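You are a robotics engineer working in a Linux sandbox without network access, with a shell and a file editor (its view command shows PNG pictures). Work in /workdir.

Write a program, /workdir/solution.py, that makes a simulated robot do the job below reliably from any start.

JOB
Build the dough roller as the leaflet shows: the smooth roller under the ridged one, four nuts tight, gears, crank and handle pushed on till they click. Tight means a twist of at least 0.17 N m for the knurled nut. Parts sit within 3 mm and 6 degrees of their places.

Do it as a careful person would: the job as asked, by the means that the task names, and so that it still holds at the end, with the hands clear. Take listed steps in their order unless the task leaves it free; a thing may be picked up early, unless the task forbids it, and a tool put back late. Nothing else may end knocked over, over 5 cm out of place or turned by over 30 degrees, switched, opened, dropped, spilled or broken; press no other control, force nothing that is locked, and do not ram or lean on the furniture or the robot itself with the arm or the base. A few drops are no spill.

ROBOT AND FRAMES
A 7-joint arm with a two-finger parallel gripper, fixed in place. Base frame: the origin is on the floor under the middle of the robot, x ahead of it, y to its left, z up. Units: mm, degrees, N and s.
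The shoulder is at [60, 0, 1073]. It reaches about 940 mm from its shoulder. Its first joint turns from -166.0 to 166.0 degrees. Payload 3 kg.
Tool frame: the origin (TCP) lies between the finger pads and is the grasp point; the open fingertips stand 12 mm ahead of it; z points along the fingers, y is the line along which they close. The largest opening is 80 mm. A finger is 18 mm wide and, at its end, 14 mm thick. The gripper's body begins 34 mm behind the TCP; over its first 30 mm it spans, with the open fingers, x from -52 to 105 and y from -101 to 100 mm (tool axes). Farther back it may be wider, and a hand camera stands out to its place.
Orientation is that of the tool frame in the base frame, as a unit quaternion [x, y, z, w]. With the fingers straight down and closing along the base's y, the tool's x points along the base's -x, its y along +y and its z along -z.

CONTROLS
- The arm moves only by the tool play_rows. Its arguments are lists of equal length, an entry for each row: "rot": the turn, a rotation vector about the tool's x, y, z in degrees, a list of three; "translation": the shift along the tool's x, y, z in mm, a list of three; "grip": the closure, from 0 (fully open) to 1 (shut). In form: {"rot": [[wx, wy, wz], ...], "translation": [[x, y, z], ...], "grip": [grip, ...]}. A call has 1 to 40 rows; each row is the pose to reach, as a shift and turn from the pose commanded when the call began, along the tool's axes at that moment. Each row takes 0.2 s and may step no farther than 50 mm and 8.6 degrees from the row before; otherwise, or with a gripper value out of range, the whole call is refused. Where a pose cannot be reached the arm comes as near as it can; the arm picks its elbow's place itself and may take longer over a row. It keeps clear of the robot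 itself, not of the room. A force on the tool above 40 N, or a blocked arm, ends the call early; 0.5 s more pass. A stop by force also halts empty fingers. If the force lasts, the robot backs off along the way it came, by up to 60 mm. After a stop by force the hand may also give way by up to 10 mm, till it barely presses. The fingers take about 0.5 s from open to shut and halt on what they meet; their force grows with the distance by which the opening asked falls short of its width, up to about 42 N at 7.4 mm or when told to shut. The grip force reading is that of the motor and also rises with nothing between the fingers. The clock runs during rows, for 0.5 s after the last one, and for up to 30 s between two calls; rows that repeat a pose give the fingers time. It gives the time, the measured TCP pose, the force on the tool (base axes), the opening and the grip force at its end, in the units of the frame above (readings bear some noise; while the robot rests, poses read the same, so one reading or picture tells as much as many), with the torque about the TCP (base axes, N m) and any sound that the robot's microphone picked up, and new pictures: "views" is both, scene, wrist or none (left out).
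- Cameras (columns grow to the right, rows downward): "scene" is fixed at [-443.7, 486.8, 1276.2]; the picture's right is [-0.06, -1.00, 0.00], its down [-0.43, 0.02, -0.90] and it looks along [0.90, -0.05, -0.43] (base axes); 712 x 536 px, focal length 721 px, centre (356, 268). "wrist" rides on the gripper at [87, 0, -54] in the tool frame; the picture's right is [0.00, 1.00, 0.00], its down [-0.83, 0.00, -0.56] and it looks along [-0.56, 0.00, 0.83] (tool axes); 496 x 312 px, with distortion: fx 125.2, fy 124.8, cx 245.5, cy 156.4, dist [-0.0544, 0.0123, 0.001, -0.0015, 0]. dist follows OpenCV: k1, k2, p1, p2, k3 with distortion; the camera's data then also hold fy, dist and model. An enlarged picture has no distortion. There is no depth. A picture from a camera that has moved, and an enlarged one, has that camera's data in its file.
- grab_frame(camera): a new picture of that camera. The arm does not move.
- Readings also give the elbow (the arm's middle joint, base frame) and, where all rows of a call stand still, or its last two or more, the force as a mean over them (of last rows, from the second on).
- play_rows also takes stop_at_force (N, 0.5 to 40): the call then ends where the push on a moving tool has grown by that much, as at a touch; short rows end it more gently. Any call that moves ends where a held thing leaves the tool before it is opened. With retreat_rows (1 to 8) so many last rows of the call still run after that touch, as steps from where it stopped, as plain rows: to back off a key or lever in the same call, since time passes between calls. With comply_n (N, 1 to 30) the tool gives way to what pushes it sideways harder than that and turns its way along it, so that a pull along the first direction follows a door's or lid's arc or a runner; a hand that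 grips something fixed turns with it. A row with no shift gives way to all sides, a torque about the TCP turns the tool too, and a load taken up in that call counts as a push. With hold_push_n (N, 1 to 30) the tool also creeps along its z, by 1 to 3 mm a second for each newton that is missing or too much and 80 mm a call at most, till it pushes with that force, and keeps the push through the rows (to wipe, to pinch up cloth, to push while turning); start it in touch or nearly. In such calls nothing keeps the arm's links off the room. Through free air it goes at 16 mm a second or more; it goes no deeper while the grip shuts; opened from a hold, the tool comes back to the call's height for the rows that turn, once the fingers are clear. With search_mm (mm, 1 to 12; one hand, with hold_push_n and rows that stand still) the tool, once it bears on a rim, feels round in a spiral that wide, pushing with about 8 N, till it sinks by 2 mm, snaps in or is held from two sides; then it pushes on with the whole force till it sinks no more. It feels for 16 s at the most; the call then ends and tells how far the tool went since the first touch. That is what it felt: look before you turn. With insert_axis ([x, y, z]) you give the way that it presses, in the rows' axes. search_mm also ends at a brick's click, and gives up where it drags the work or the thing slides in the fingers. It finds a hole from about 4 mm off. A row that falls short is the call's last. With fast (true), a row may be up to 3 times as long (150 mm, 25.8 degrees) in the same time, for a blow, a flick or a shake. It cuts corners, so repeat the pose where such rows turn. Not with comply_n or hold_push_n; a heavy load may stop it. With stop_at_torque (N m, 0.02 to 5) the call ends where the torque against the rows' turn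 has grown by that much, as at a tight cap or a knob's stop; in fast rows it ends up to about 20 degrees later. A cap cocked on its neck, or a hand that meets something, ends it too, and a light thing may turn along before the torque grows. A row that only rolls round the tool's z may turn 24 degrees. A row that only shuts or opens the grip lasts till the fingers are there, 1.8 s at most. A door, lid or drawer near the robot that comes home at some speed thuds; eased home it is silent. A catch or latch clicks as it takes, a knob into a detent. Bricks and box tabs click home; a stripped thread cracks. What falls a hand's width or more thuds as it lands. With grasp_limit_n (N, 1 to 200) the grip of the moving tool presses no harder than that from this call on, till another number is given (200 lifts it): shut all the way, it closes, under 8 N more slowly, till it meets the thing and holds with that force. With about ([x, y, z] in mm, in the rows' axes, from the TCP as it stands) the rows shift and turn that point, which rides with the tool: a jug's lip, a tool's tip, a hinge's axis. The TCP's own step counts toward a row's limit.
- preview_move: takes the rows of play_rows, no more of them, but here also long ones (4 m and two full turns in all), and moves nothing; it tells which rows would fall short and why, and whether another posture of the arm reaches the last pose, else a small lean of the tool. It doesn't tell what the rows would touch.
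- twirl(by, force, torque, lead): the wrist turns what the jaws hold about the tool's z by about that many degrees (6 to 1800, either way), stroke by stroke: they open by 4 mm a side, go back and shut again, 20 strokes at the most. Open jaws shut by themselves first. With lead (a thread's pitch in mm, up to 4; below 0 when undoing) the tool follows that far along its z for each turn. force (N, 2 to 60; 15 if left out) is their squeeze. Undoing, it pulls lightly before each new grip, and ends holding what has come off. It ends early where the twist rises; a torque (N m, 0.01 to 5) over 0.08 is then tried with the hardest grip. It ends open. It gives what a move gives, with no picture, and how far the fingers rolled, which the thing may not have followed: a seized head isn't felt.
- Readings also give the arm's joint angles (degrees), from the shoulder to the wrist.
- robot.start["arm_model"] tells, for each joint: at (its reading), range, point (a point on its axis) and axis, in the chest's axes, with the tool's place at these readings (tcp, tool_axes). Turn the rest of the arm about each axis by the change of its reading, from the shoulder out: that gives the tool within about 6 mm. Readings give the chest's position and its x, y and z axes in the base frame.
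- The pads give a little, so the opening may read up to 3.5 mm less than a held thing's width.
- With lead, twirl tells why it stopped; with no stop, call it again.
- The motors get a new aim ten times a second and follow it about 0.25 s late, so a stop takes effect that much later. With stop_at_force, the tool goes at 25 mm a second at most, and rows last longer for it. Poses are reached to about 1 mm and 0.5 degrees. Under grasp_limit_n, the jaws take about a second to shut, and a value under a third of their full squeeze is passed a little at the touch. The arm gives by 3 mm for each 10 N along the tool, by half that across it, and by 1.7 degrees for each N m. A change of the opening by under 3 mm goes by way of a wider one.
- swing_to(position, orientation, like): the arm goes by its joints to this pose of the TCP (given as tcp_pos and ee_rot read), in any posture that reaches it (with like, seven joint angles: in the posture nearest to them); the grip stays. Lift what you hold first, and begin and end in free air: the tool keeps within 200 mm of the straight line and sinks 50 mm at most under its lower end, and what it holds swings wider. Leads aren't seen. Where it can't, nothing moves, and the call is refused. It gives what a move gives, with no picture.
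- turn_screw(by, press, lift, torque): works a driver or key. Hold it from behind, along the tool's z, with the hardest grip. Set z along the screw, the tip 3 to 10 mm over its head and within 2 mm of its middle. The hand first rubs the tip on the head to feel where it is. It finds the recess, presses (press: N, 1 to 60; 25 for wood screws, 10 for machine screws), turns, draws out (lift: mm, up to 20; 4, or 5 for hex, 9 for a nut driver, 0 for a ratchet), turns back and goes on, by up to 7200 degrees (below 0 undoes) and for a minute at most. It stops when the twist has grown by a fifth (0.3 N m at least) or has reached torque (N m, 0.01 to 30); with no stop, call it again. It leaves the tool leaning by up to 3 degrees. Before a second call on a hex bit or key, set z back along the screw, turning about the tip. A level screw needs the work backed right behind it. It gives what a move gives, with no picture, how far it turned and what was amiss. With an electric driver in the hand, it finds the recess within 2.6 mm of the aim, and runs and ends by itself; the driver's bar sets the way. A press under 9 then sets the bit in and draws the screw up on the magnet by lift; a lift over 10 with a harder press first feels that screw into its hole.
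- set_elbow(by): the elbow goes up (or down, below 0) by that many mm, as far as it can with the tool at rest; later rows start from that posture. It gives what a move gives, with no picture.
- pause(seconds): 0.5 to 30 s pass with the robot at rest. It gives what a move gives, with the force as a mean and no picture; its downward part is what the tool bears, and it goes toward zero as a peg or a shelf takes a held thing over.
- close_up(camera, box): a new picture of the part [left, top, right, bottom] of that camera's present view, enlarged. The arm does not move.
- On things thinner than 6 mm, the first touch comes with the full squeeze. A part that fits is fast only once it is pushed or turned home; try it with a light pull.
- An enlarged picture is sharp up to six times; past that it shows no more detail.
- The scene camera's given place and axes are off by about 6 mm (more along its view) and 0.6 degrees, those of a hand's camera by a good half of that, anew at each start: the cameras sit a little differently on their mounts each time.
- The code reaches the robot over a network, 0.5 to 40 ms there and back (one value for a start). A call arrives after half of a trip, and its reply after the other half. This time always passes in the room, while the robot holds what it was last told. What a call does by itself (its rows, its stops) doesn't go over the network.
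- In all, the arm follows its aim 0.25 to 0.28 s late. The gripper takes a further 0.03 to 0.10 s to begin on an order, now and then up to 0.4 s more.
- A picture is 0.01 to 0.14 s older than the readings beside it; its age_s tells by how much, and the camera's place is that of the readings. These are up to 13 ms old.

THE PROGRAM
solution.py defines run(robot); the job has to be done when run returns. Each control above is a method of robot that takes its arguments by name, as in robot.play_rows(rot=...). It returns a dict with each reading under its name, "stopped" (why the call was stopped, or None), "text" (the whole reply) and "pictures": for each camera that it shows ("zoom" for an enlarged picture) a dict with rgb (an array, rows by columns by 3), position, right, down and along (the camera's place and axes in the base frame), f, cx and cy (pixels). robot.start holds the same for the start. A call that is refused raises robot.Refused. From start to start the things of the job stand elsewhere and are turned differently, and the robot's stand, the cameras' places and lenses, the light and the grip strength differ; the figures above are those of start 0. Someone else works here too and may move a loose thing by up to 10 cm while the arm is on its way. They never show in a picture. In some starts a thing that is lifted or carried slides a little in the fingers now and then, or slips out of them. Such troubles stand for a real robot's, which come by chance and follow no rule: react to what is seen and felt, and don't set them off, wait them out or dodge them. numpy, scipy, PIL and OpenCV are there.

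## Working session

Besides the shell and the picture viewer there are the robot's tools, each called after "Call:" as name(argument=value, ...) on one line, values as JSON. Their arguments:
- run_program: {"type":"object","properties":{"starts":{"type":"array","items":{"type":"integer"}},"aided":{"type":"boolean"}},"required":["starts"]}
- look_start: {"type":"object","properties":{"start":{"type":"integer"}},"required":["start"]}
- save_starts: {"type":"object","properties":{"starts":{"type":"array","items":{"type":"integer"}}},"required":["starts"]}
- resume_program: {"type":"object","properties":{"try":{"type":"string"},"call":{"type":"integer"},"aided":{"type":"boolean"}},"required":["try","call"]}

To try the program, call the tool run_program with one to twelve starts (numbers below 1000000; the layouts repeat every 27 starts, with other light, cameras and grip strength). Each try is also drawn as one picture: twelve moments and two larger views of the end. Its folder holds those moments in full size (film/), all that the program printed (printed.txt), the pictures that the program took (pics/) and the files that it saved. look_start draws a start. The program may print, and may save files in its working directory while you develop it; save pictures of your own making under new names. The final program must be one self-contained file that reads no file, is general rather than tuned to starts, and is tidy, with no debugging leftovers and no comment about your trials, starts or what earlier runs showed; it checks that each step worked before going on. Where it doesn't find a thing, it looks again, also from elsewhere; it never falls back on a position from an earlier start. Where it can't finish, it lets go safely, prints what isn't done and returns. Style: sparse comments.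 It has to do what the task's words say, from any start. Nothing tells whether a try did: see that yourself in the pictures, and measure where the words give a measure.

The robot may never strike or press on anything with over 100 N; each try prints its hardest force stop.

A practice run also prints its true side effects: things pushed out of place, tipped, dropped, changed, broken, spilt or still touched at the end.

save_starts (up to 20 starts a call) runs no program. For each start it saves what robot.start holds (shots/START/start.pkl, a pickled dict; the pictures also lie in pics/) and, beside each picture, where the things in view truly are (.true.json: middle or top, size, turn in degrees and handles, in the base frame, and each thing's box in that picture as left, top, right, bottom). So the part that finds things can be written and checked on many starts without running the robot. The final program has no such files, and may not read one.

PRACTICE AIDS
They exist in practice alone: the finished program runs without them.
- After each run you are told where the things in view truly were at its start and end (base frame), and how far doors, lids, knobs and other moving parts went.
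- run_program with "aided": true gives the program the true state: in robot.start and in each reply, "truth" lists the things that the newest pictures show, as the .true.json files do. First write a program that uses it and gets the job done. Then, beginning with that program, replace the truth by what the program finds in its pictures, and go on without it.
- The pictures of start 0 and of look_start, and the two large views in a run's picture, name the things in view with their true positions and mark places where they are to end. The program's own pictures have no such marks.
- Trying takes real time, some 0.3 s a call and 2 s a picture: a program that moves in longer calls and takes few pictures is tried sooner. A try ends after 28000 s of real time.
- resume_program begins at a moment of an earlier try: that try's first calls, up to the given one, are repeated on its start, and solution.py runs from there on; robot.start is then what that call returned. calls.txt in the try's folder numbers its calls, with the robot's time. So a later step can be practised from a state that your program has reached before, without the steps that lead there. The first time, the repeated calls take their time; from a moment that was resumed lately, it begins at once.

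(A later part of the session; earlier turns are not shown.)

Call:
run_program(starts=[111,112,113,114,116,120,123,124,127,128,130,132])

```text
start 111: the program ran to its end; ended at 1840 s after 807 calls; force stops 0; side effects: none; picture: runs/027_start111/film.png
truly, at the start (base frame, mm): feed block middle [297.0, 754.0, 790.0], turned -31.0 degrees; outlet ramp middle [419.0, 693.0, 777.0], turned 57.0 degrees; tall block middle [68.0, 515.0, 779.0], turned 28.0 degrees; tall block middle [269.0, 404.0, 779.0], turned 148.0 degrees; middle block middle [222.0, 723.0, 773.0], turned -152.0 degrees; middle block middle [106.0, 688.0, 769.0], turned 48.0 degrees; cap block middle [383.0, 535.0, 764.0], turned 2.0 degrees; cap block middle [202.0, 491.0, 764.0], turned -19.0 degrees; smooth roller middle [352.0, 287.0, 774.0], turned -135.0 degrees; ridged roller middle [520.0, 120.0, 774.0], turned -135.0 degrees; guard plate middle [245.0, 585.0, 772.0], turned -45.0 degrees; gear middle [622.0, 161.0, 772.0], turned -135.0 degrees; gear middle [675.0, 214.0, 772.0], turned -135.0 degrees; roller crank middle [713.0, 137.0, 771.0], turned -135.0 degrees; crank handle middle [662.0, 69.0, 767.0], turned -135.0 degrees; knurled nut middle [498.0, 535.0, 759.0], turned -169.0 degrees
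truly, at the end (base frame, mm): feed block middle [502.0, 431.0, 806.0], turned 136.0 degrees; outlet ramp middle [434.0, 363.0, 793.0], turned -45.0 degrees; tall block middle [521.0, 344.0, 795.0], turned -45.0 degrees; tall block middle [415.0, 450.0, 795.0], turned 135.0 degrees; middle block middle [522.0, 344.0, 844.0], turned 135.0 degrees; middle block middle [415.0, 450.0, 844.0], turned 135.0 degrees; cap block middle [415.0, 450.0, 877.0], turned -45.0 degrees; cap block middle [521.0, 344.0, 877.0], turned -45.0 degrees; smooth roller middle [479.0, 387.0, 823.0], turned 45.0 degrees; guard plate middle [468.0, 396.0, 902.0], turned -45.0 degrees; gear middle [535.0, 331.0, 823.0], turned 45.0 degrees; gear middle [534.0, 331.0, 865.0], turned -135.0 degrees; roller crank middle [559.0, 315.0, 802.0], turned 45.0 degrees; crank handle middle [575.0, 307.0, 778.0], turned 45.0 degrees; knurled nut middle [540.0, 363.0, 900.0], turned 178.0 degrees; knurled nut middle [396.0, 431.0, 900.0], turned -41.0 degrees

start 112: the program ran to its end; ended at 1915 s after 930 calls; force stops 0; side effects: none; picture: runs/027_start112/film.png
truly, at the start (base frame, mm): feed block middle [496.0, 636.0, 790.0], turned 103.0 degrees; outlet ramp middle [402.0, 722.0, 777.0], turned -44.0 degrees; tall block middle [122.0, 666.0, 767.0], turned 33.0 degrees; tall block middle [253.0, 460.0, 779.0], turned 36.0 degrees; middle block middle [156.0, 585.0, 773.0], turned -15.0 degrees; middle block middle [317.0, 769.0, 773.0], turned -47.0 degrees; cap block middle [204.0, 667.0, 764.0], turned -90.0 degrees; cap block middle [494.0, 277.0, 764.0], turned 45.0 degrees; smooth roller middle [423.0, 287.0, 774.0], turned -135.0 degrees; ridged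 roller middle [590.0, 120.0, 774.0], turned -135.0 degrees; guard plate middle [316.0, 585.0, 772.0], turned -45.0 degrees; gear middle [693.0, 161.0, 772.0], turned -135.0 degrees; gear middle [746.0, 214.0, 772.0], turned -135.0 degrees; roller crank middle [784.0, 137.0, 771.0], turned -135.0 degrees; crank handle middle [733.0, 69.0, 767.0], turned -135.0 degrees; knurled nut middle [535.0, 105.0, 759.0], turned -120.0 degrees
truly, at the end (base frame, mm): feed block middle [573.0, 431.0, 806.0], turned 135.0 degrees; outlet ramp middle [506.0, 363.0, 793.0], turned -45.0 degrees; tall block middle [591.0, 344.0, 795.0], turned 135.0 degrees; tall block middle [486.0, 450.0, 795.0], turned -45.0 degrees; middle block middle [591.0, 343.0, 844.0], turned -45.0 degrees; middle block middle [486.0, 450.0, 844.0], turned -46.0 degrees; cap block middle [486.0, 451.0, 877.0], turned -45.0 degrees; cap block middle [591.0, 344.0, 877.0], turned 135.0 degrees; smooth roller middle [549.0, 386.0, 823.0], turned 45.0 degrees; ridged roller middle [543.0, 392.0, 865.0], turned -135.0 degrees; guard plate middle [539.0, 397.0, 902.0], turned -46.0 degrees; gear middle [605.0, 330.0, 823.0], turned 45.0 degrees; gear middle [604.0, 330.0, 865.0], turned -135.0 degrees; roller crank middle [620.0, 305.0, 803.0], turned -135.0 degrees; crank handle middle [626.0, 287.0, 780.0], turned 45.0 degrees; knurled nut middle [467.0, 431.0, 900.0], turned -145.0 degrees

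start 113: the program ran to its end; ended at 2386 s after 1337 calls; force stops 0; side effects: none; picture: runs/027_start113/film.png
truly, at the start (base frame, mm): feed block middle [682.0, 333.0, 783.0], turned -18.0 degrees; outlet ramp middle [814.0, -40.0, 777.0], turned 143.0 degrees; tall block middle [508.0, 146.0, 779.0], turned -20.0 degrees; tall block middle [582.0, 315.0, 775.0], turned 20.0 degrees; middle block middle [623.0, 0.0, 773.0], turned 127.0 degrees; middle block middle [748.0, 115.0, 773.0], turned -85.0 degrees; cap block middle [539.0, 15.0, 764.0], turned -116.0 degrees; cap block middle [737.0, 220.0, 764.0], turned -163.0 degrees; smooth roller middle [502.0, -146.0, 774.0], turned 180.0 degrees; ridged roller middle [502.0, -382.0, 774.0], turned 180.0 degrees; guard plate middle [637.0, 140.0, 772.0], turned -90.0 degrees; gear middle [604.0, -426.0, 772.0], turned -180.0 degrees; gear middle [679.0, -426.0, 772.0], turned -180.0 degrees; roller crank middle [651.0, -508.0, 771.0], turned -180.0 degrees; crank handle middle [567.0, -520.0, 767.0], turned 180.0 degrees; knurled nut middle [617.0, -291.0, 759.0], turned 105.0 degrees
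truly, at the end (base frame, mm): feed block middle [710.0, -151.0, 806.0], turned -90.0 degrees; outlet ramp middle [614.0, -150.0, 793.0], turned -90.0 degrees; tall block middle [662.0, -76.0, 795.0], turned -90.0 degrees; tall block middle [662.0, -226.0, 795.0], turned 90.0 degrees; middle block middle [662.0, -226.0, 844.0], turned 90.0 degrees; middle block middle [662.0, -76.0, 844.0], turned -90.0 degrees; cap block middle [662.0, -76.0, 877.0], turned -91.0 degrees; cap block middle [662.0, -226.0, 877.0], turned -89.0 degrees; smooth roller middle [662.0, -165.0, 823.0], turned 180.0 degrees; ridged roller middle [662.0, -157.0, 865.0], turned 180.0 degrees; guard plate middle [661.0, -150.0, 902.0], turned -90.0 degrees; gear middle [662.0, -244.0, 823.0], turned 0.0 degrees; gear middle [662.0, -244.0, 865.0], turned 180.0 degrees; roller crank middle [647.0, -272.0, 808.0], turned 180.0 degrees; crank handle middle [630.0, -289.0, 789.0], turned 0.0 degrees; knurled nut middle [635.0, -75.0, 900.0], turned 105.0 degrees

start 114: the program ran to its end; ended at 1791 s after 753 calls; force stops 0; side effects: none; picture: runs/027_start114/film.png
truly, at the start (base frame, mm): feed block middle [425.0, 697.0, 790.0], turned 150.0 degrees; outlet ramp middle [544.0, 623.0, 777.0], turned -85.0 degrees; tall block middle [205.0, 578.0, 775.0], turned 39.0 degrees; tall block middle [174.0, 504.0, 779.0], turned 57.0 degrees; middle block middle [463.0, 394.0, 773.0], turned -100.0 degrees; middle block middle [293.0, 674.0, 768.0], turned -161.0 degrees; cap block middle [336.0, 410.0, 764.0], turned 120.0 degrees; cap block middle [354.0, 337.0, 764.0], turned -178.0 degrees; smooth roller middle [494.0, 217.0, 774.0], turned -135.0 degrees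; ridged roller middle [661.0, 50.0, 774.0], turned -135.0 degrees; guard plate middle [387.0, 514.0, 772.0], turned -45.0 degrees; gear middle [764.0, 91.0, 772.0], turned -135.0 degrees; gear middle [817.0, 144.0, 772.0], turned -135.0 degrees; roller crank middle [855.0, 66.0, 771.0], turned -135.0 degrees; crank handle middle [804.0, -1.0, 767.0], turned -135.0 degrees; knurled nut middle [683.0, 466.0, 759.0], turned -54.0 degrees
truly, at the end (base frame, mm): feed block middle [644.0, 360.0, 806.0], turned 136.0 degrees; outlet ramp middle [575.0, 293.0, 793.0], turned -45.0 degrees; tall block middle [556.0, 380.0, 795.0], turned 135.0 degrees; tall block middle [663.0, 274.0, 795.0], turned -45.0 degrees; middle block middle [662.0, 274.0, 844.0], turned -45.0 degrees; middle block middle [556.0, 379.0, 844.0], turned 135.0 degrees; cap block middle [556.0, 379.0, 877.0], turned 135.0 degrees; cap block middle [662.0, 274.0, 877.0], turned 135.0 degrees; smooth roller middle [620.0, 316.0, 823.0], turned -135.0 degrees; ridged roller middle [614.0, 322.0, 865.0], turned -135.0 degrees; guard plate middle [610.0, 327.0, 902.0], turned -45.0 degrees; gear middle [675.0, 261.0, 823.0], turned 45.0 degrees; gear middle [676.0, 261.0, 865.0], turned -135.0 degrees; roller crank middle [685.0, 230.0, 807.0], turned -135.0 degrees; crank handle middle [685.0, 206.0, 789.0], turned -136.0 degrees; knurled nut middle [575.0, 399.0, 900.0], turned -61.0 degrees

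start 116: the program ran to its end; ended at 2338 s after 1292 calls; force stops 3, the hardest at 40 N; side effects: none; picture: runs/027_start116/film.png
truly, at the start (base frame, mm): feed block middle [663.0, 240.0, 790.0], turned 88.0 degrees; outlet ramp middle [737.0, 18.0, 777.0], turned 102.0 degrees; tall block middle [762.0, 207.0, 779.0], turned -23.0 degrees; tall block middle [405.0, 336.0, 748.0], turned 174.0 degrees; middle block middle [454.0, 139.0, 773.0], turned -73.0 degrees; middle block middle [505.0, 323.0, 748.0], turned -68.0 degrees; cap block middle [479.0, 234.0, 764.0], turned 152.0 degrees; cap block middle [409.0, 59.0, 764.0], turned -163.0 degrees; smooth roller middle [452.0, -146.0, 774.0], turned 180.0 degrees; ridged roller middle [452.0, -382.0, 774.0], turned 180.0 degrees; guard plate middle [587.0, 140.0, 772.0], turned -90.0 degrees; gear middle [554.0, -426.0, 772.0], turned 180.0 degrees; gear middle [629.0, -426.0, 772.0], turned 180.0 degrees; roller crank middle [601.0, -508.0, 771.0], turned 180.0 degrees; crank handle middle [517.0, -520.0, 767.0], turned 180.0 degrees; knurled nut middle [510.0, -588.0, 759.0], turned 6.0 degrees
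truly, at the end (base frame, mm): feed block middle [660.0, -151.0, 806.0], turned 90.0 degrees; outlet ramp middle [564.0, -151.0, 793.0], turned -91.0 degrees; tall block middle [612.0, -76.0, 795.0], turned -90.0 degrees; tall block middle [612.0, -226.0, 795.0], turned 90.0 degrees; middle block middle [611.0, -75.0, 844.0], turned -90.0 degrees; middle block middle [612.0, -225.0, 844.0], turned -90.0 degrees; cap block middle [612.0, -76.0, 877.0], turned 90.0 degrees; cap block middle [612.0, -225.0, 877.0], turned -90.0 degrees; smooth roller middle [611.0, -165.0, 823.0], turned 0.0 degrees; ridged roller middle [612.0, -156.0, 865.0], turned 180.0 degrees; guard plate middle [612.0, -149.0, 902.0], turned -90.0 degrees; gear middle [611.0, -244.0, 823.0], turned 0.0 degrees; gear middle [612.0, -244.0, 865.0], turned 180.0 degrees; roller crank middle [602.0, -273.0, 804.0], turned 180.0 degrees; crank handle middle [591.0, -290.0, 781.0], turned -180.0 degrees; knurled nut middle [639.0, -75.0, 900.0], turned -23.0 degrees

start 120: the program ran to its end; ended at 2501 s after 1248 calls; force stops 0; side effects: none; picture: runs/027_start120/film.png
truly, at the start (base frame, mm): feed block middle [386.0, 720.0, 790.0], turned -57.0 degrees; outlet ramp middle [578.0, 702.0, 777.0], turned 174.0 degrees; tall block middle [194.0, 659.0, 767.0], turned -135.0 degrees; tall block middle [287.0, 653.0, 779.0], turned 130.0 degrees; middle block middle [235.0, 535.0, 773.0], turned 12.0 degrees; middle block middle [236.0, 709.0, 761.0], turned 35.0 degrees; cap block middle [372.0, 396.0, 764.0], turned -94.0 degrees; cap block middle [443.0, 441.0, 764.0], turned 168.0 degrees; smooth roller middle [494.0, 287.0, 774.0], turned -135.0 degrees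; ridged roller middle [661.0, 120.0, 774.0], turned -135.0 degrees; guard plate middle [387.0, 585.0, 772.0], turned -45.0 degrees; gear middle [764.0, 161.0, 772.0], turned -135.0 degrees; gear middle [817.0, 214.0, 772.0], turned -135.0 degrees; roller crank middle [855.0, 137.0, 771.0], turned -135.0 degrees; crank handle middle [804.0, 69.0, 767.0], turned -135.0 degrees; knurled nut middle [727.0, 245.0, 759.0], turned -55.0 degrees
truly, at the end (base frame, mm): feed block middle [644.0, 431.0, 806.0], turned -45.0 degrees; outlet ramp middle [576.0, 363.0, 793.0], turned -46.0 degrees; tall block middle [662.0, 343.0, 795.0], turned 135.0 degrees; tall block middle [557.0, 451.0, 795.0], turned 135.0 degrees; middle block middle [557.0, 450.0, 844.0], turned -45.0 degrees; middle block middle [663.0, 343.0, 844.0], turned -45.0 degrees; cap block middle [557.0, 450.0, 877.0], turned -45.0 degrees; cap block middle [663.0, 344.0, 877.0], turned 135.0 degrees; smooth roller middle [620.0, 386.0, 823.0], turned -135.0 degrees; ridged roller middle [614.0, 392.0, 865.0], turned -135.0 degrees; guard plate middle [611.0, 397.0, 902.0], turned -45.0 degrees; gear middle [676.0, 331.0, 865.0], turned -135.0 degrees; gear middle [675.0, 330.0, 823.0], turned -135.0 degrees; roller crank middle [685.0, 300.0, 807.0], turned -135.0 degrees; crank handle middle [686.0, 276.0, 789.0], turned 45.0 degrees; knurled nut middle [643.0, 325.0, 900.0], turned -92.0 degrees

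start 123: the program ran to its end; ended at 1683 s after 734 calls; force stops 0; side effects: none; picture: runs/027_start123/film.png
truly, at the start (base frame, mm): feed block middle [230.0, 676.0, 786.0], turned 86.0 degrees; outlet ramp middle [450.0, 481.0, 777.0], turned -1.0 degrees; tall block middle [215.0, 405.0, 779.0], turned -41.0 degrees; tall block middle [153.0, 443.0, 779.0], turned -45.0 degrees; middle block middle [327.0, 333.0, 773.0], turned 42.0 degrees; middle block middle [257.0, 321.0, 773.0], turned 89.0 degrees; cap block middle [143.0, 618.0, 752.0], turned 38.0 degrees; cap block middle [90.0, 569.0, 752.0], turned -88.0 degrees; smooth roller middle [388.0, 181.0, 774.0], turned -135.0 degrees; ridged roller middle [555.0, 14.0, 774.0], turned -135.0 degrees; guard plate middle [281.0, 479.0, 772.0], turned -45.0 degrees; gear middle [658.0, 55.0, 772.0], turned -135.0 degrees; gear middle [711.0, 108.0, 772.0], turned -135.0 degrees; roller crank middle [748.0, 31.0, 771.0], turned -135.0 degrees; crank handle middle [698.0, -37.0, 767.0], turned -135.0 degrees; knurled nut middle [569.0, 67.0, 759.0], turned 51.0 degrees
truly, at the end (base frame, mm): feed block middle [537.0, 326.0, 806.0], turned 134.0 degrees; outlet ramp middle [470.0, 257.0, 793.0], turned -45.0 degrees; tall block middle [450.0, 345.0, 795.0], turned 135.0 degrees; tall block middle [556.0, 239.0, 795.0], turned 135.0 degrees; middle block middle [450.0, 345.0, 844.0], turned -45.0 degrees; middle block middle [556.0, 238.0, 844.0], turned 135.0 degrees; cap block middle [557.0, 238.0, 877.0], turned -45.0 degrees; cap block middle [450.0, 345.0, 877.0], turned -45.0 degrees; smooth roller middle [514.0, 281.0, 823.0], turned 45.0 degrees; ridged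 roller middle [509.0, 285.0, 865.0], turned -135.0 degrees; guard plate middle [504.0, 291.0, 902.0], turned -45.0 degrees; gear middle [569.0, 225.0, 823.0], turned 45.0 degrees; gear middle [571.0, 223.0, 865.0], turned -135.0 degrees; roller crank middle [591.0, 207.0, 802.0], turned 45.0 degrees; crank handle middle [605.0, 196.0, 777.0], turned -135.0 degrees; knurled nut middle [431.0, 325.0, 900.0], turned -5.0 degrees

start 124: the program ran to its end; ended at 1864 s after 762 calls; force stops 0; side effects: none; picture: runs/027_start124/film.png
truly, at the start (base frame, mm): feed block middle [631.0, 100.0, 790.0], turned -9.0 degrees; outlet ramp middle [787.0, 165.0, 777.0], turned -126.0 degrees; tall block middle [538.0, 418.0, 767.0], turned -87.0 degrees; tall block middle [449.0, 438.0, 767.0], turned -158.0 degrees; middle block middle [657.0, 368.0, 773.0], turned 88.0 degrees; middle block middle [491.0, 313.0, 773.0], turned -144.0 degrees; cap block middle [472.0, 155.0, 764.0], turned -90.0 degrees; cap block middle [501.0, 106.0, 764.0], turned -107.0 degrees; smooth roller middle [452.0, -46.0, 774.0], turned 180.0 degrees; ridged roller middle [452.0, -282.0, 774.0], turned 180.0 degrees; guard plate middle [587.0, 240.0, 772.0], turned -90.0 degrees; gear middle [554.0, -326.0, 772.0], turned -180.0 degrees; gear middle [629.0, -326.0, 772.0], turned -180.0 degrees; roller crank middle [601.0, -407.0, 771.0], turned -180.0 degrees; crank handle middle [517.0, -420.0, 767.0], turned 180.0 degrees; knurled nut middle [646.0, -212.0, 759.0], turned 59.0 degrees
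truly, at the end (base frame, mm): feed block middle [659.0, -50.0, 806.0], turned 89.0 degrees; outlet ramp middle [563.0, -50.0, 793.0], turned -90.0 degrees; tall block middle [611.0, -124.0, 795.0], turned -90.0 degrees; tall block middle [611.0, 25.0, 795.0], turned 90.0 degrees; middle block middle [611.0, 25.0, 844.0], turned 90.0 degrees; middle block middle [611.0, -125.0, 844.0], turned -90.0 degrees; cap block middle [612.0, 25.0, 877.0], turned -90.0 degrees; cap block middle [611.0, -125.0, 877.0], turned -90.0 degrees; smooth roller middle [611.0, -65.0, 823.0], turned 0.0 degrees; ridged roller middle [611.0, -56.0, 865.0], turned 180.0 degrees; guard plate middle [611.0, -49.0, 902.0], turned -91.0 degrees; gear middle [611.0, -144.0, 823.0], turned 0.0 degrees; gear middle [611.0, -144.0, 865.0], turned 180.0 degrees; roller crank middle [604.0, -172.0, 803.0], turned 180.0 degrees; crank handle middle [595.0, -189.0, 780.0], turned 0.0 degrees; knurled nut middle [638.0, -125.0, 899.0], turned 47.0 degrees

start 127: the program ran to its end; ended at 2566 s after 1434 calls; force stops 0; side effects: none; picture: runs/027_start127/film.png
truly, at the start (base frame, mm): feed block middle [169.0, 815.0, 762.0], turned 15.0 degrees; outlet ramp middle [200.0, 538.0, 777.0], turned 164.0 degrees; tall block middle [133.0, 659.0, 779.0], turned 65.0 degrees; tall block middle [71.0, 697.0, 767.0], turned -25.0 degrees; middle block middle [278.0, 414.0, 773.0], turned 116.0 degrees; middle block middle [89.0, 604.0, 773.0], turned -93.0 degrees; cap block middle [526.0, 576.0, 764.0], turned -173.0 degrees; cap block middle [342.0, 732.0, 764.0], turned 52.0 degrees; smooth roller middle [388.0, 323.0, 774.0], turned -135.0 degrees; ridged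 roller middle [555.0, 156.0, 774.0], turned -135.0 degrees; guard plate middle [281.0, 620.0, 772.0], turned -45.0 degrees; gear middle [658.0, 197.0, 772.0], turned -135.0 degrees; gear middle [711.0, 250.0, 772.0], turned -135.0 degrees; roller crank middle [748.0, 172.0, 771.0], turned -135.0 degrees; crank handle middle [698.0, 105.0, 767.0], turned -135.0 degrees; knurled nut middle [566.0, 248.0, 759.0], turned 103.0 degrees
truly, at the end (base frame, mm): feed block middle [537.0, 467.0, 806.0], turned -45.0 degrees; outlet ramp middle [469.0, 399.0, 793.0], turned -45.0 degrees; tall block middle [451.0, 486.0, 795.0], turned -46.0 degrees; tall block middle [557.0, 379.0, 795.0], turned -45.0 degrees; middle block middle [451.0, 486.0, 844.0], turned 134.0 degrees; middle block middle [556.0, 380.0, 844.0], turned -45.0 degrees; cap block middle [556.0, 379.0, 877.0], turned 135.0 degrees; cap block middle [451.0, 486.0, 877.0], turned 134.0 degrees; smooth roller middle [514.0, 422.0, 823.0], turned 45.0 degrees; ridged roller middle [508.0, 428.0, 865.0], turned -135.0 degrees; guard plate middle [504.0, 433.0, 902.0], turned -46.0 degrees; gear middle [569.0, 366.0, 823.0], turned 45.0 degrees; gear middle [569.0, 366.0, 865.0], turned -135.0 degrees; roller crank middle [583.0, 339.0, 804.0], turned -135.0 degrees; crank handle middle [587.0, 318.0, 782.0], turned 45.0 degrees; knurled nut middle [431.0, 467.0, 900.0], turned 79.0 degrees

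start 128: the program ran to its end; ended at 1780 s after 764 calls; force stops 0; side effects: none; picture: runs/027_start128/film.png
truly, at the start (base frame, mm): feed block middle [372.0, 599.0, 790.0], turned -45.0 degrees; outlet ramp middle [506.0, 478.0, 777.0], turned 55.0 degrees; tall block middle [230.0, 553.0, 779.0], turned 138.0 degrees; tall block middle [396.0, 689.0, 779.0], turned -129.0 degrees; middle block middle [455.0, 639.0, 773.0], turned 145.0 degrees; middle block middle [167.0, 567.0, 761.0], turned 138.0 degrees; cap block middle [607.0, 513.0, 764.0], turned -138.0 degrees; cap block middle [157.0, 467.0, 764.0], turned 132.0 degrees; smooth roller middle [458.0, 182.0, 774.0], turned -135.0 degrees; ridged roller middle [626.0, 15.0, 774.0], turned -135.0 degrees; guard plate middle [351.0, 479.0, 772.0], turned -45.0 degrees; gear middle [728.0, 55.0, 772.0], turned -135.0 degrees; gear middle [781.0, 109.0, 772.0], turned -135.0 degrees; roller crank middle [819.0, 31.0, 771.0], turned -135.0 degrees; crank handle middle [769.0, -37.0, 767.0], turned -135.0 degrees; knurled nut middle [827.0, -94.0, 752.0], turned 27.0 degrees
truly, at the end (base frame, mm): feed block middle [608.0, 325.0, 806.0], turned -46.0 degrees; outlet ramp middle [540.0, 258.0, 793.0], turned -45.0 degrees; tall block middle [521.0, 344.0, 795.0], turned -45.0 degrees; tall block middle [627.0, 238.0, 795.0], turned -46.0 degrees; middle block middle [626.0, 238.0, 844.0], turned 135.0 degrees; middle block middle [521.0, 344.0, 844.0], turned 135.0 degrees; cap block middle [521.0, 344.0, 877.0], turned 134.0 degrees; cap block middle [626.0, 238.0, 877.0], turned 135.0 degrees; smooth roller middle [584.0, 280.0, 823.0], turned -135.0 degrees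; ridged roller middle [578.0, 286.0, 865.0], turned -135.0 degrees; guard plate middle [574.0, 292.0, 902.0], turned -45.0 degrees; gear middle [639.0, 224.0, 823.0], turned 45.0 degrees; gear middle [639.0, 224.0, 865.0], turned -135.0 degrees; roller crank middle [649.0, 194.0, 808.0], turned -135.0 degrees; crank handle middle [649.0, 169.0, 790.0], turned 45.0 degrees; knurled nut middle [608.0, 219.0, 900.0], turned -178.0 degrees

start 130: the program ran to its end; ended at 2282 s after 1309 calls; force stops 0; side effects: none; picture: runs/027_start130/film.png
truly, at the start (base frame, mm): feed block middle [794.0, 67.0, 790.0], turned 163.0 degrees; outlet ramp middle [687.0, 110.0, 777.0], turned -90.0 degrees; tall block middle [624.0, 358.0, 767.0], turned 99.0 degrees; tall block middle [458.0, 338.0, 779.0], turned -32.0 degrees; middle block middle [738.0, 210.0, 773.0], turned -44.0 degrees; middle block middle [603.0, 27.0, 773.0], turned 99.0 degrees; cap block middle [710.0, -14.0, 764.0], turned 3.0 degrees; cap block middle [484.0, 138.0, 764.0], turned -16.0 degrees; smooth roller middle [452.0, -96.0, 774.0], turned 180.0 degrees; ridged roller middle [452.0, -332.0, 774.0], turned 180.0 degrees; guard plate middle [587.0, 190.0, 772.0], turned -90.0 degrees; gear middle [554.0, -376.0, 772.0], turned -180.0 degrees; gear middle [629.0, -376.0, 772.0], turned -180.0 degrees; roller crank middle [601.0, -457.0, 771.0], turned -180.0 degrees; crank handle middle [517.0, -470.0, 767.0], turned 180.0 degrees; knurled nut middle [677.0, -477.0, 759.0], turned 122.0 degrees
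truly, at the end (base frame, mm): feed block middle [660.0, -101.0, 806.0], turned 90.0 degrees; outlet ramp middle [564.0, -101.0, 793.0], turned -91.0 degrees; tall block middle [612.0, -26.0, 795.0], turned 89.0 degrees; tall block middle [612.0, -176.0, 795.0], turned -90.0 degrees; middle block middle [612.0, -175.0, 844.0], turned -90.0 degrees; middle block middle [612.0, -25.0, 844.0], turned 91.0 degrees; cap block middle [612.0, -175.0, 877.0], turned 90.0 degrees; cap block middle [612.0, -25.0, 877.0], turned -89.0 degrees; smooth roller middle [612.0, -115.0, 823.0], turned 0.0 degrees; ridged roller middle [612.0, -106.0, 865.0], turned 180.0 degrees; guard plate middle [611.0, -99.0, 902.0], turned -90.0 degrees; gear middle [611.0, -194.0, 823.0], turned 0.0 degrees; gear middle [612.0, -194.0, 865.0], turned 180.0 degrees; roller crank middle [600.0, -222.0, 805.0], turned 180.0 degrees; crank handle middle [586.0, -240.0, 784.0], turned 0.0 degrees; knurled nut middle [585.0, -175.0, 900.0], turned 12.0 degrees

start 132: the program ran to its end; ended at 2457 s after 1348 calls; force stops 0; side effects: none; picture: runs/027_start132/film.png
truly, at the start (base frame, mm): feed block middle [546.0, 574.0, 790.0], turned -35.0 degrees; outlet ramp middle [460.0, 656.0, 777.0], turned 19.0 degrees; tall block middle [153.0, 525.0, 779.0], turned -46.0 degrees; tall block middle [212.0, 725.0, 767.0], turned -30.0 degrees; middle block middle [334.0, 747.0, 773.0], turned 97.0 degrees; middle block middle [131.0, 646.0, 748.0], turned 173.0 degrees; cap block middle [364.0, 349.0, 764.0], turned -148.0 degrees; cap block middle [165.0, 447.0, 764.0], turned 119.0 degrees; smooth roller middle [388.0, 252.0, 774.0], turned -135.0 degrees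; ridged roller middle [555.0, 85.0, 774.0], turned -135.0 degrees; guard plate middle [281.0, 549.0, 772.0], turned -45.0 degrees; gear middle [658.0, 126.0, 772.0], turned -135.0 degrees; gear middle [711.0, 179.0, 772.0], turned -135.0 degrees; roller crank middle [748.0, 101.0, 771.0], turned -135.0 degrees; crank handle middle [698.0, 34.0, 767.0], turned -135.0 degrees; knurled nut middle [821.0, 175.0, 759.0], turned -161.0 degrees
truly, at the end (base frame, mm): feed block middle [537.0, 397.0, 806.0], turned -45.0 degrees; outlet ramp middle [470.0, 329.0, 793.0], turned -45.0 degrees; tall block middle [556.0, 309.0, 795.0], turned 135.0 degrees; tall block middle [450.0, 416.0, 795.0], turned 135.0 degrees; middle block middle [451.0, 415.0, 844.0], turned 134.0 degrees; middle block middle [556.0, 309.0, 844.0], turned -45.0 degrees; cap block middle [555.0, 309.0, 877.0], turned 135.0 degrees; cap block middle [451.0, 415.0, 877.0], turned 135.0 degrees; smooth roller middle [514.0, 352.0, 823.0], turned 45.0 degrees; ridged roller middle [508.0, 357.0, 865.0], turned -135.0 degrees; guard plate middle [503.0, 363.0, 902.0], turned -45.0 degrees; gear middle [569.0, 296.0, 823.0], turned 45.0 degrees; gear middle [569.0, 296.0, 865.0], turned -135.0 degrees; roller crank middle [593.0, 279.0, 802.0], turned 45.0 degrees; crank handle middle [609.0, 271.0, 778.0], turned 45.0 degrees; knurled nut middle [537.0, 290.0, 900.0], turned 180.0 degrees
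```

```bash
cd /workdir/runs; for s in 111 112 113 114 116 120 123 124 127 128 130 132; do echo "$s printed: $(cat 027_start$s/printed.txt | head -3)"; done; ls 027_start116 | head; ls 027_start116/film | head -20; grep -v -E "^[0-9]+ [0-9.]+ s [a-z_]+$" 027_start116/calls.txt | head -20; cd /workdir/dev; cp ../solution.py final_027.py; md5sum ../solution.py
```

```text
111 printed: 
112 printed: 
113 printed: 
114 printed: 
116 printed: 
120 printed: 
123 printed: 
124 printed: 
127 printed: 
128 printed: 
130 printed: 
132 printed: 
calls.txt
film
film.png
pics
printed.txt
solution.py
00_0s.png
01_42s.png
02_106s.png
03_195s.png
04_282s.png
05_440s.png
06_607s.png
07_1003s.png
08_1246s.png
09_1595s.png
10_1863s.png
11_2338s.png
fdb88c41b184645b3680948a9dcee5cf  ../solution.py
```

View /workdir/runs/027_start111/film.png

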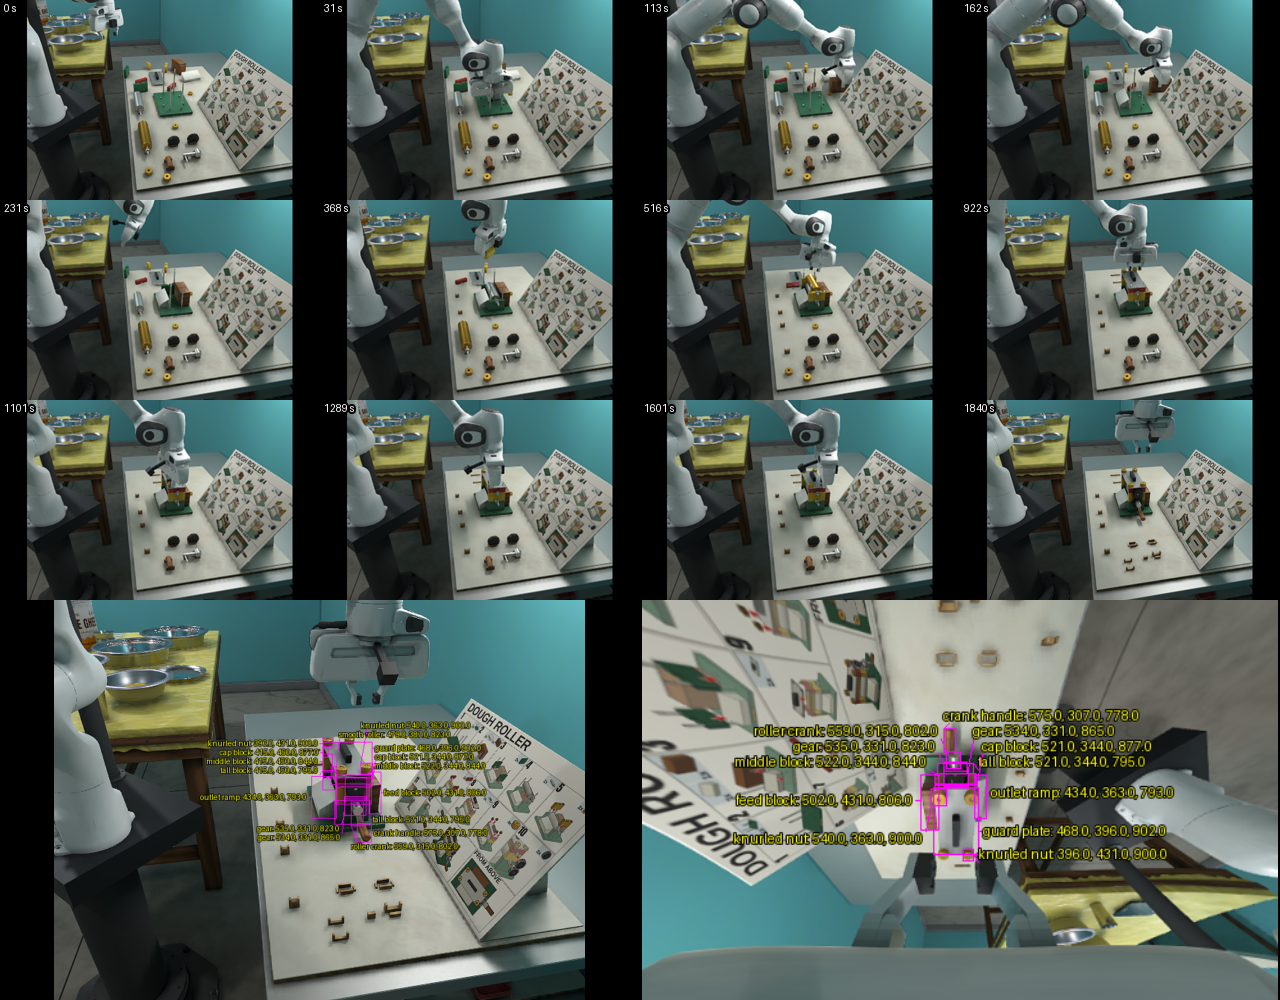

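```bash
cd /workdir/runs; ls 027_start116/pics | wc -l; ls 027_start116/pics | tail -6; python - <<'EOF'
import glob,cv2,numpy as np
S=[111,112,113,114,116,120,123,124,127,128,130,132]
ims=[]
for s in S:
    f=cv2.imread(f'027_start{s}/film.png')
    c=f[600:1000,640:1280]
    c=cv2.resize(c[60:320,160:480],(480,390),interpolation=cv2.INTER_CUBIC)
    cv2.putText(c,str(s),(5,25),0,0.9,(0,0,255),2); ims.append(c)
cv2.imwrite('/workdir/pics/ends.jpg',np.vstack([np.hstack(ims[i:i+4]) for i in (0,4,8)]))
EOF
cat 027_start116/pics/$(ls 027_start116/pics | grep json | tail -1) | head -c 600
```

```text
362
863_zoom.json
863_zoom.png
869_zoom.json
869_zoom.png
872_zoom.json
872_zoom.png
{"position": [516.7, -174.4, 961.2], "right": [0.6096, 0.7926, 0.0164], "down": [0.6523, -0.5132, 0.5578], "along": [0.4505, -0.3293, -0.8298], "f": 329.5, "cx": 252.6, "cy": 17.0, "age_s": 0.052}
```

View /workdir/pics/ends.jpg

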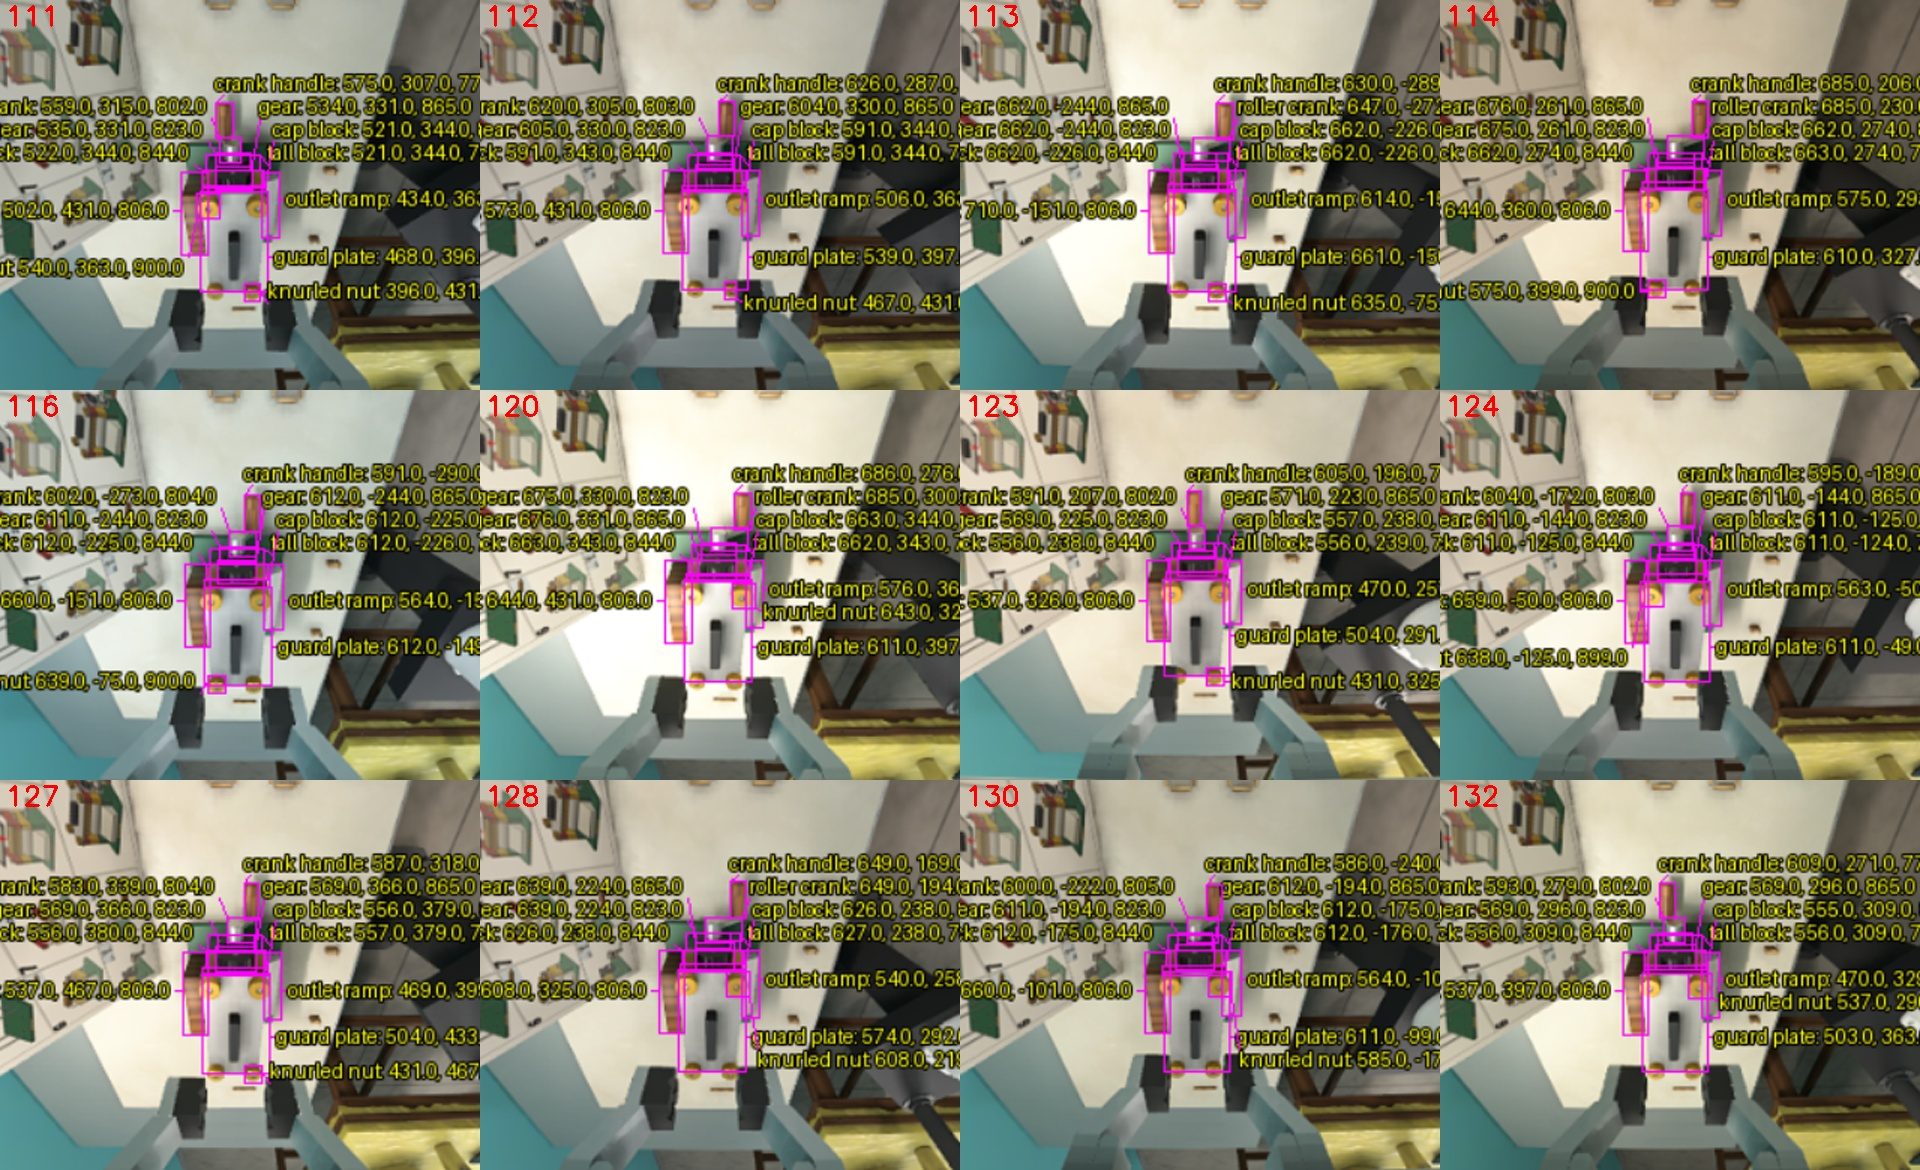

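```bash
cd /workdir/runs; cat > /workdir/dev/sheet.py <<'EOF'
import glob,cv2,numpy as np,sys,os
d,a,b,cols,w=sys.argv[1],*map(int,sys.argv[2:6])
fs=sorted(glob.glob(f'/workdir/runs/{d}/pics/*.png'),key=lambda f:int(os.path.basename(f).split('_')[0]))
fs=[f for f in fs if a<=int(os.path.basename(f).split('_')[0])<=b]
h=int(w*0.63); ims=[]
for f in fs:
    c=cv2.resize(cv2.imread(f),(w,h),interpolation=cv2.INTER_AREA)
    cv2.putText(c,os.path.basename(f).split('_')[0],(2,14),0,0.5,(0,0,255),2); ims.append(c)
while len(ims)%cols: ims.append(np.zeros((h,w,3),np.uint8))
cv2.imwrite('/workdir/pics/a.jpg',np.vstack([np.hstack(ims[i:i+cols]) for i in range(0,len(ims),cols)]))
print(len(fs))
EOF
python /workdir/dev/sheet.py 027_start116 0 2000 13 150; awk '{print $4}' 027_start116/calls.txt | sort | uniq -c; grep -E "swing|elbow|twirl" 027_start116/calls.txt | tr '\n' ';'
```

```text
181
    177 close_up
      2 grab_frame
    556 pause
    545 play_rows
      4 set_elbow
      8 twirl
348 696.9 s twirl;351 772.6 s twirl;581 1110.3 s twirl;584 1183.8 s twirl;799 1426.0 s set_elbow;814 1514.5 s twirl;817 1589.6 s twirl;1059 1942.5 s twirl;1062 2018.3 s twirl;1254 2280.1 s set_elbow;1266 2305.5 s set_elbow;1271 2312.3 s set_elbow;
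```

View /workdir/pics/a.jpg

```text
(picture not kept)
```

```bash
cd /workdir/runs; md5sum ../solution.py; sed -n 1,34p 027_start116/calls.txt | tr '\n' ';'; echo; for n in 015 017 028; do cat 027_start116/pics/${n}_*.json | cut -c1-170; echo; done; sed -n 40,110p /workdir/dev/src/g_survey.py; grep -n -A32 "def go(" /workdir/dev/src/j_job.py
```

```text
fdb88c41b184645b3680948a9dcee5cf  ../solution.py
1 0.0 s grab_frame;2 2.3 s play_rows;3 2.4 s grab_frame;4 2.5 s close_up;5 5.9 s play_rows;6 5.9 s close_up;7 9.4 s play_rows;8 9.5 s close_up;9 11.8 s play_rows;10 11.9 s close_up;11 17.2 s play_rows;12 17.3 s close_up;13 20.4 s play_rows;14 20.5 s close_up;15 22.8 s play_rows;16 25.1 s play_rows;17 28.1 s play_rows;18 29.2 s play_rows;19 30.3 s play_rows;20 33.0 s play_rows;21 36.6 s play_rows;22 36.6 s close_up;23 36.7 s close_up;24 39.2 s play_rows;25 39.2 s close_up;26 39.3 s close_up;27 39.3 s close_up;28 39.4 s close_up;29 41.9 s play_rows;30 42.0 s close_up;31 42.0 s close_up;32 42.0 s close_up;33 42.1 s close_up;34 44.6 s play_rows;
{"position": [792.4, -219.0, 1106.4], "right": [-0.3447, -0.9386, -0.0068], "down": [-0.7776, 0.2815, 0.5623], "along": [-0.5258, 0.1991, -0.8269], "f": 367.2, "cx": 252.

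{"position": [508.4, -343.0, 1085.9], "right": [-0.9255, 0.0062, -0.3787], "down": [-0.2096, 0.8244, 0.5257], "along": [0.3155, 0.5659, -0.7617], "f": 344.7, "cx": 244.1,

{"position": [504.1, -541.0, 1105.2], "right": [0.0009, 1.0, 0.0005], "down": [0.825, -0.001, 0.5652], "along": [0.5652, 0.0, -0.825], "f": 250.5, "cx": 31.8, "cy": 335.8


def board_colour(views):
    points = np.array([(x, y, 0) for x in range(-200, 201, 10) for y in range(-120, 121, 10) if abs(x) > 110 or abs(y) > 85])
    rgb = np.vstack([v.rgb[uv[seen, 1], uv[seen, 0]] for v in views for uv, seen in [in_view(v, points)]]).astype(float)
    rgb = rgb[(rgb.max(1) < 245) & (rgb.max(1) > 50)]
    return np.median(rgb / rgb.mean(1, keepdims=True), axis=0)


def touch_plate(arm):
    """By how much the base's plate lies higher than the pictures say."""
    T = max((pose((0, 0, PLATE + 12), tool_axes(spin)) for spin in (0, 180)), key=lambda T: arm.kinematics.solve(T)[1][0])
    arm.aim_opening(0)
    arm.travel(shifted(T, 20 * Z), 200)
    arm.play(line(arm.T, shifted(T, 7 * Z), 4) + line(shifted(T, 7 * Z), shifted(T, -4 * Z), 1), stop_at_force=2)
    arm.push(-Z, 4)
    error = arm.T[2, 3] - T[2, 3]
    note('touch', error, arm.force)  # dev
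    felt = arm.force[2] > 1.5 and abs(error) < 5
    arm.shift(10 * Z)
    arm.aim_opening(80)
    return error if felt else 0.0


def calibrate(arm):
    """Fits the camera's mount and the base together, from all round, and takes the kit's frame."""
    arm.rebase(locate_base(arm))
    views = []
    for spin, lean in ((0, 22), (90, 25), (90, -22), (250, 0), (180, 22)):
        options = [look_pose((0, 0, 70), tool_axes(spin, k * lean * X), distance) for k in (1, 0.5, 0) for distance in (340, 300)]
        T = next((T for T in options if arm.reaches(T)), None)
        if T is not None and arm.travel(T, 230):
            views.append(arm.picture(around(BASE, np.eye(4), 15)))

    def adjust(loose, reaches):
        terms = [(v, BASE, lambda x, v=v: inv(v.given @ arm.mount @ twist(x[6:])) @ twist(x[:6])) for v in views]
        fit = best_fit(terms, loose, 20, 0.9, reaches=reaches)
        note('mount', fit.x, fit.share, len(views))  # dev
        if fit.share < 0.7:
            raise Trouble('the base could not be measured')
        arm.mount = arm.mount @ twist(fit.x[6:])
        rebase(twist(fit.x[:6]))

    def rebase(T):
        arm.rebase(T)
        for view in views:
            view.given = inv(T) @ view.given
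            view.correct(arm.mount)

    adjust((7, 7, 7, 0.3, 0.3, 1.5, 4, 4, 6, 0.5, 0.5, 0.5), (12, 9, 6, 4, 3, 2, 1.2, 0.8, 0.6, 0.6))
    error = touch_plate(arm)
    arm.mount = arm.mount @ pose(-error * np.array([0, np.cross(SIGHT, Y)[2], SIGHT[2]]))
    rebase(pose(error * Z))
    adjust((1, 1, 0.03, 0.03, 0.03, 0.3, 2, 2, 2, 0.3, 0.3, 0.3), (1.5, 1, 0.8, 0.6))
    note('frame', inv(arm.to_frame)[:3, 3], np.degrees(inv(arm.to_frame)[:2, 2]))  # dev
    for view in views:
        view.blockers = []
    arm.cast = board_colour(views)


def survey(arm, stations):
    """Enlarged pictures of the work surface from these (x, spin)."""
    views = []
    for x, spin in stations:
        if not arm.travel(arm.within_reach(pose((x, -20, 300), tool_axes(spin))), 300):
            continue
        for ahead, side in itertools.product((-100, 110), (-170, 170) if spin == 90 else (-70, 70)):
            cell = [(x, -10, 20) + turn(Z, spin) @ [ahead + 130 * a, side + 190 * b, 0] for a, b in SIGNS]
            if abs(np.mean(cell, 0)[0]) < 520:
                views.append(arm.picture(cell))
    return views
157:    def go(self, T):
158-        """Takes the hand to T by the lowest clear way."""
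159-        arm = self.arm
160-        points = self.world.points(self.held)
161-        far = norm((T[:3, 3] - arm.T[:3, 3])[:2]) > 60
162-
163-        def room(poses):
164-            poses = np.array(poses)
165-            lo, hi = jaw_boxes(0, max(arm.width, 80 * (1 - arm.closure)))
166-            least = hand_room(points, poses, 0, max(arm.width, 80 * (1 - arm.closure)))
167-            lowest = box_corners(poses, lo.repeat(len(poses), 0), hi.repeat(len(poses), 0))[..., 2].min(1)
168-            if self.held:
169-                carried = poses @ inv(self.G)
170-                lowest = np.minimum(lowest, (self.held.shape.corners @ carried[:, 2, :3].T).min(0) + carried[:, 2, 3])
171-                least = np.minimum(least, load_room(points, carried, self.held.shape))
172-            return np.minimum(least, lowest + 22 - OVER_LOOSE * far)
173-
174-        need = 22.0 if far else min(22.0, *(room([arm.T, T]) - 1))
175-        for height in np.arange(min(arm.T[2, 3], T[2, 3], 420), 440, 20):
176-            rows = [raised(arm.T, height)] + arm.arc(raised(arm.T, height), raised(T, height))
177-            rows += [between(A, B, 2)[0] for A, B in zip(rows, rows[1:])]
178-            if room(rows).min() >= need and arm_room(points, arm.kinematics.solve(rows)[2]).min() > 0:
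179-                break
180-        arrived = arm.travel(T, height)
181-        note('go', T[:3, 3], 'height', height, 'off', arm.off(T), np.round(arm.q), arm.stopped)  # dev
182-        self.check_hold()
183-        if not arrived:
184-            raise Trouble('the arm did not get where it should')
185-
186-    def pick(self, thing, choice):
187-        arm = self.arm
188-        arm.aim_opening(choice.opening)
189-        thing.untouched = thing.examined = False
```

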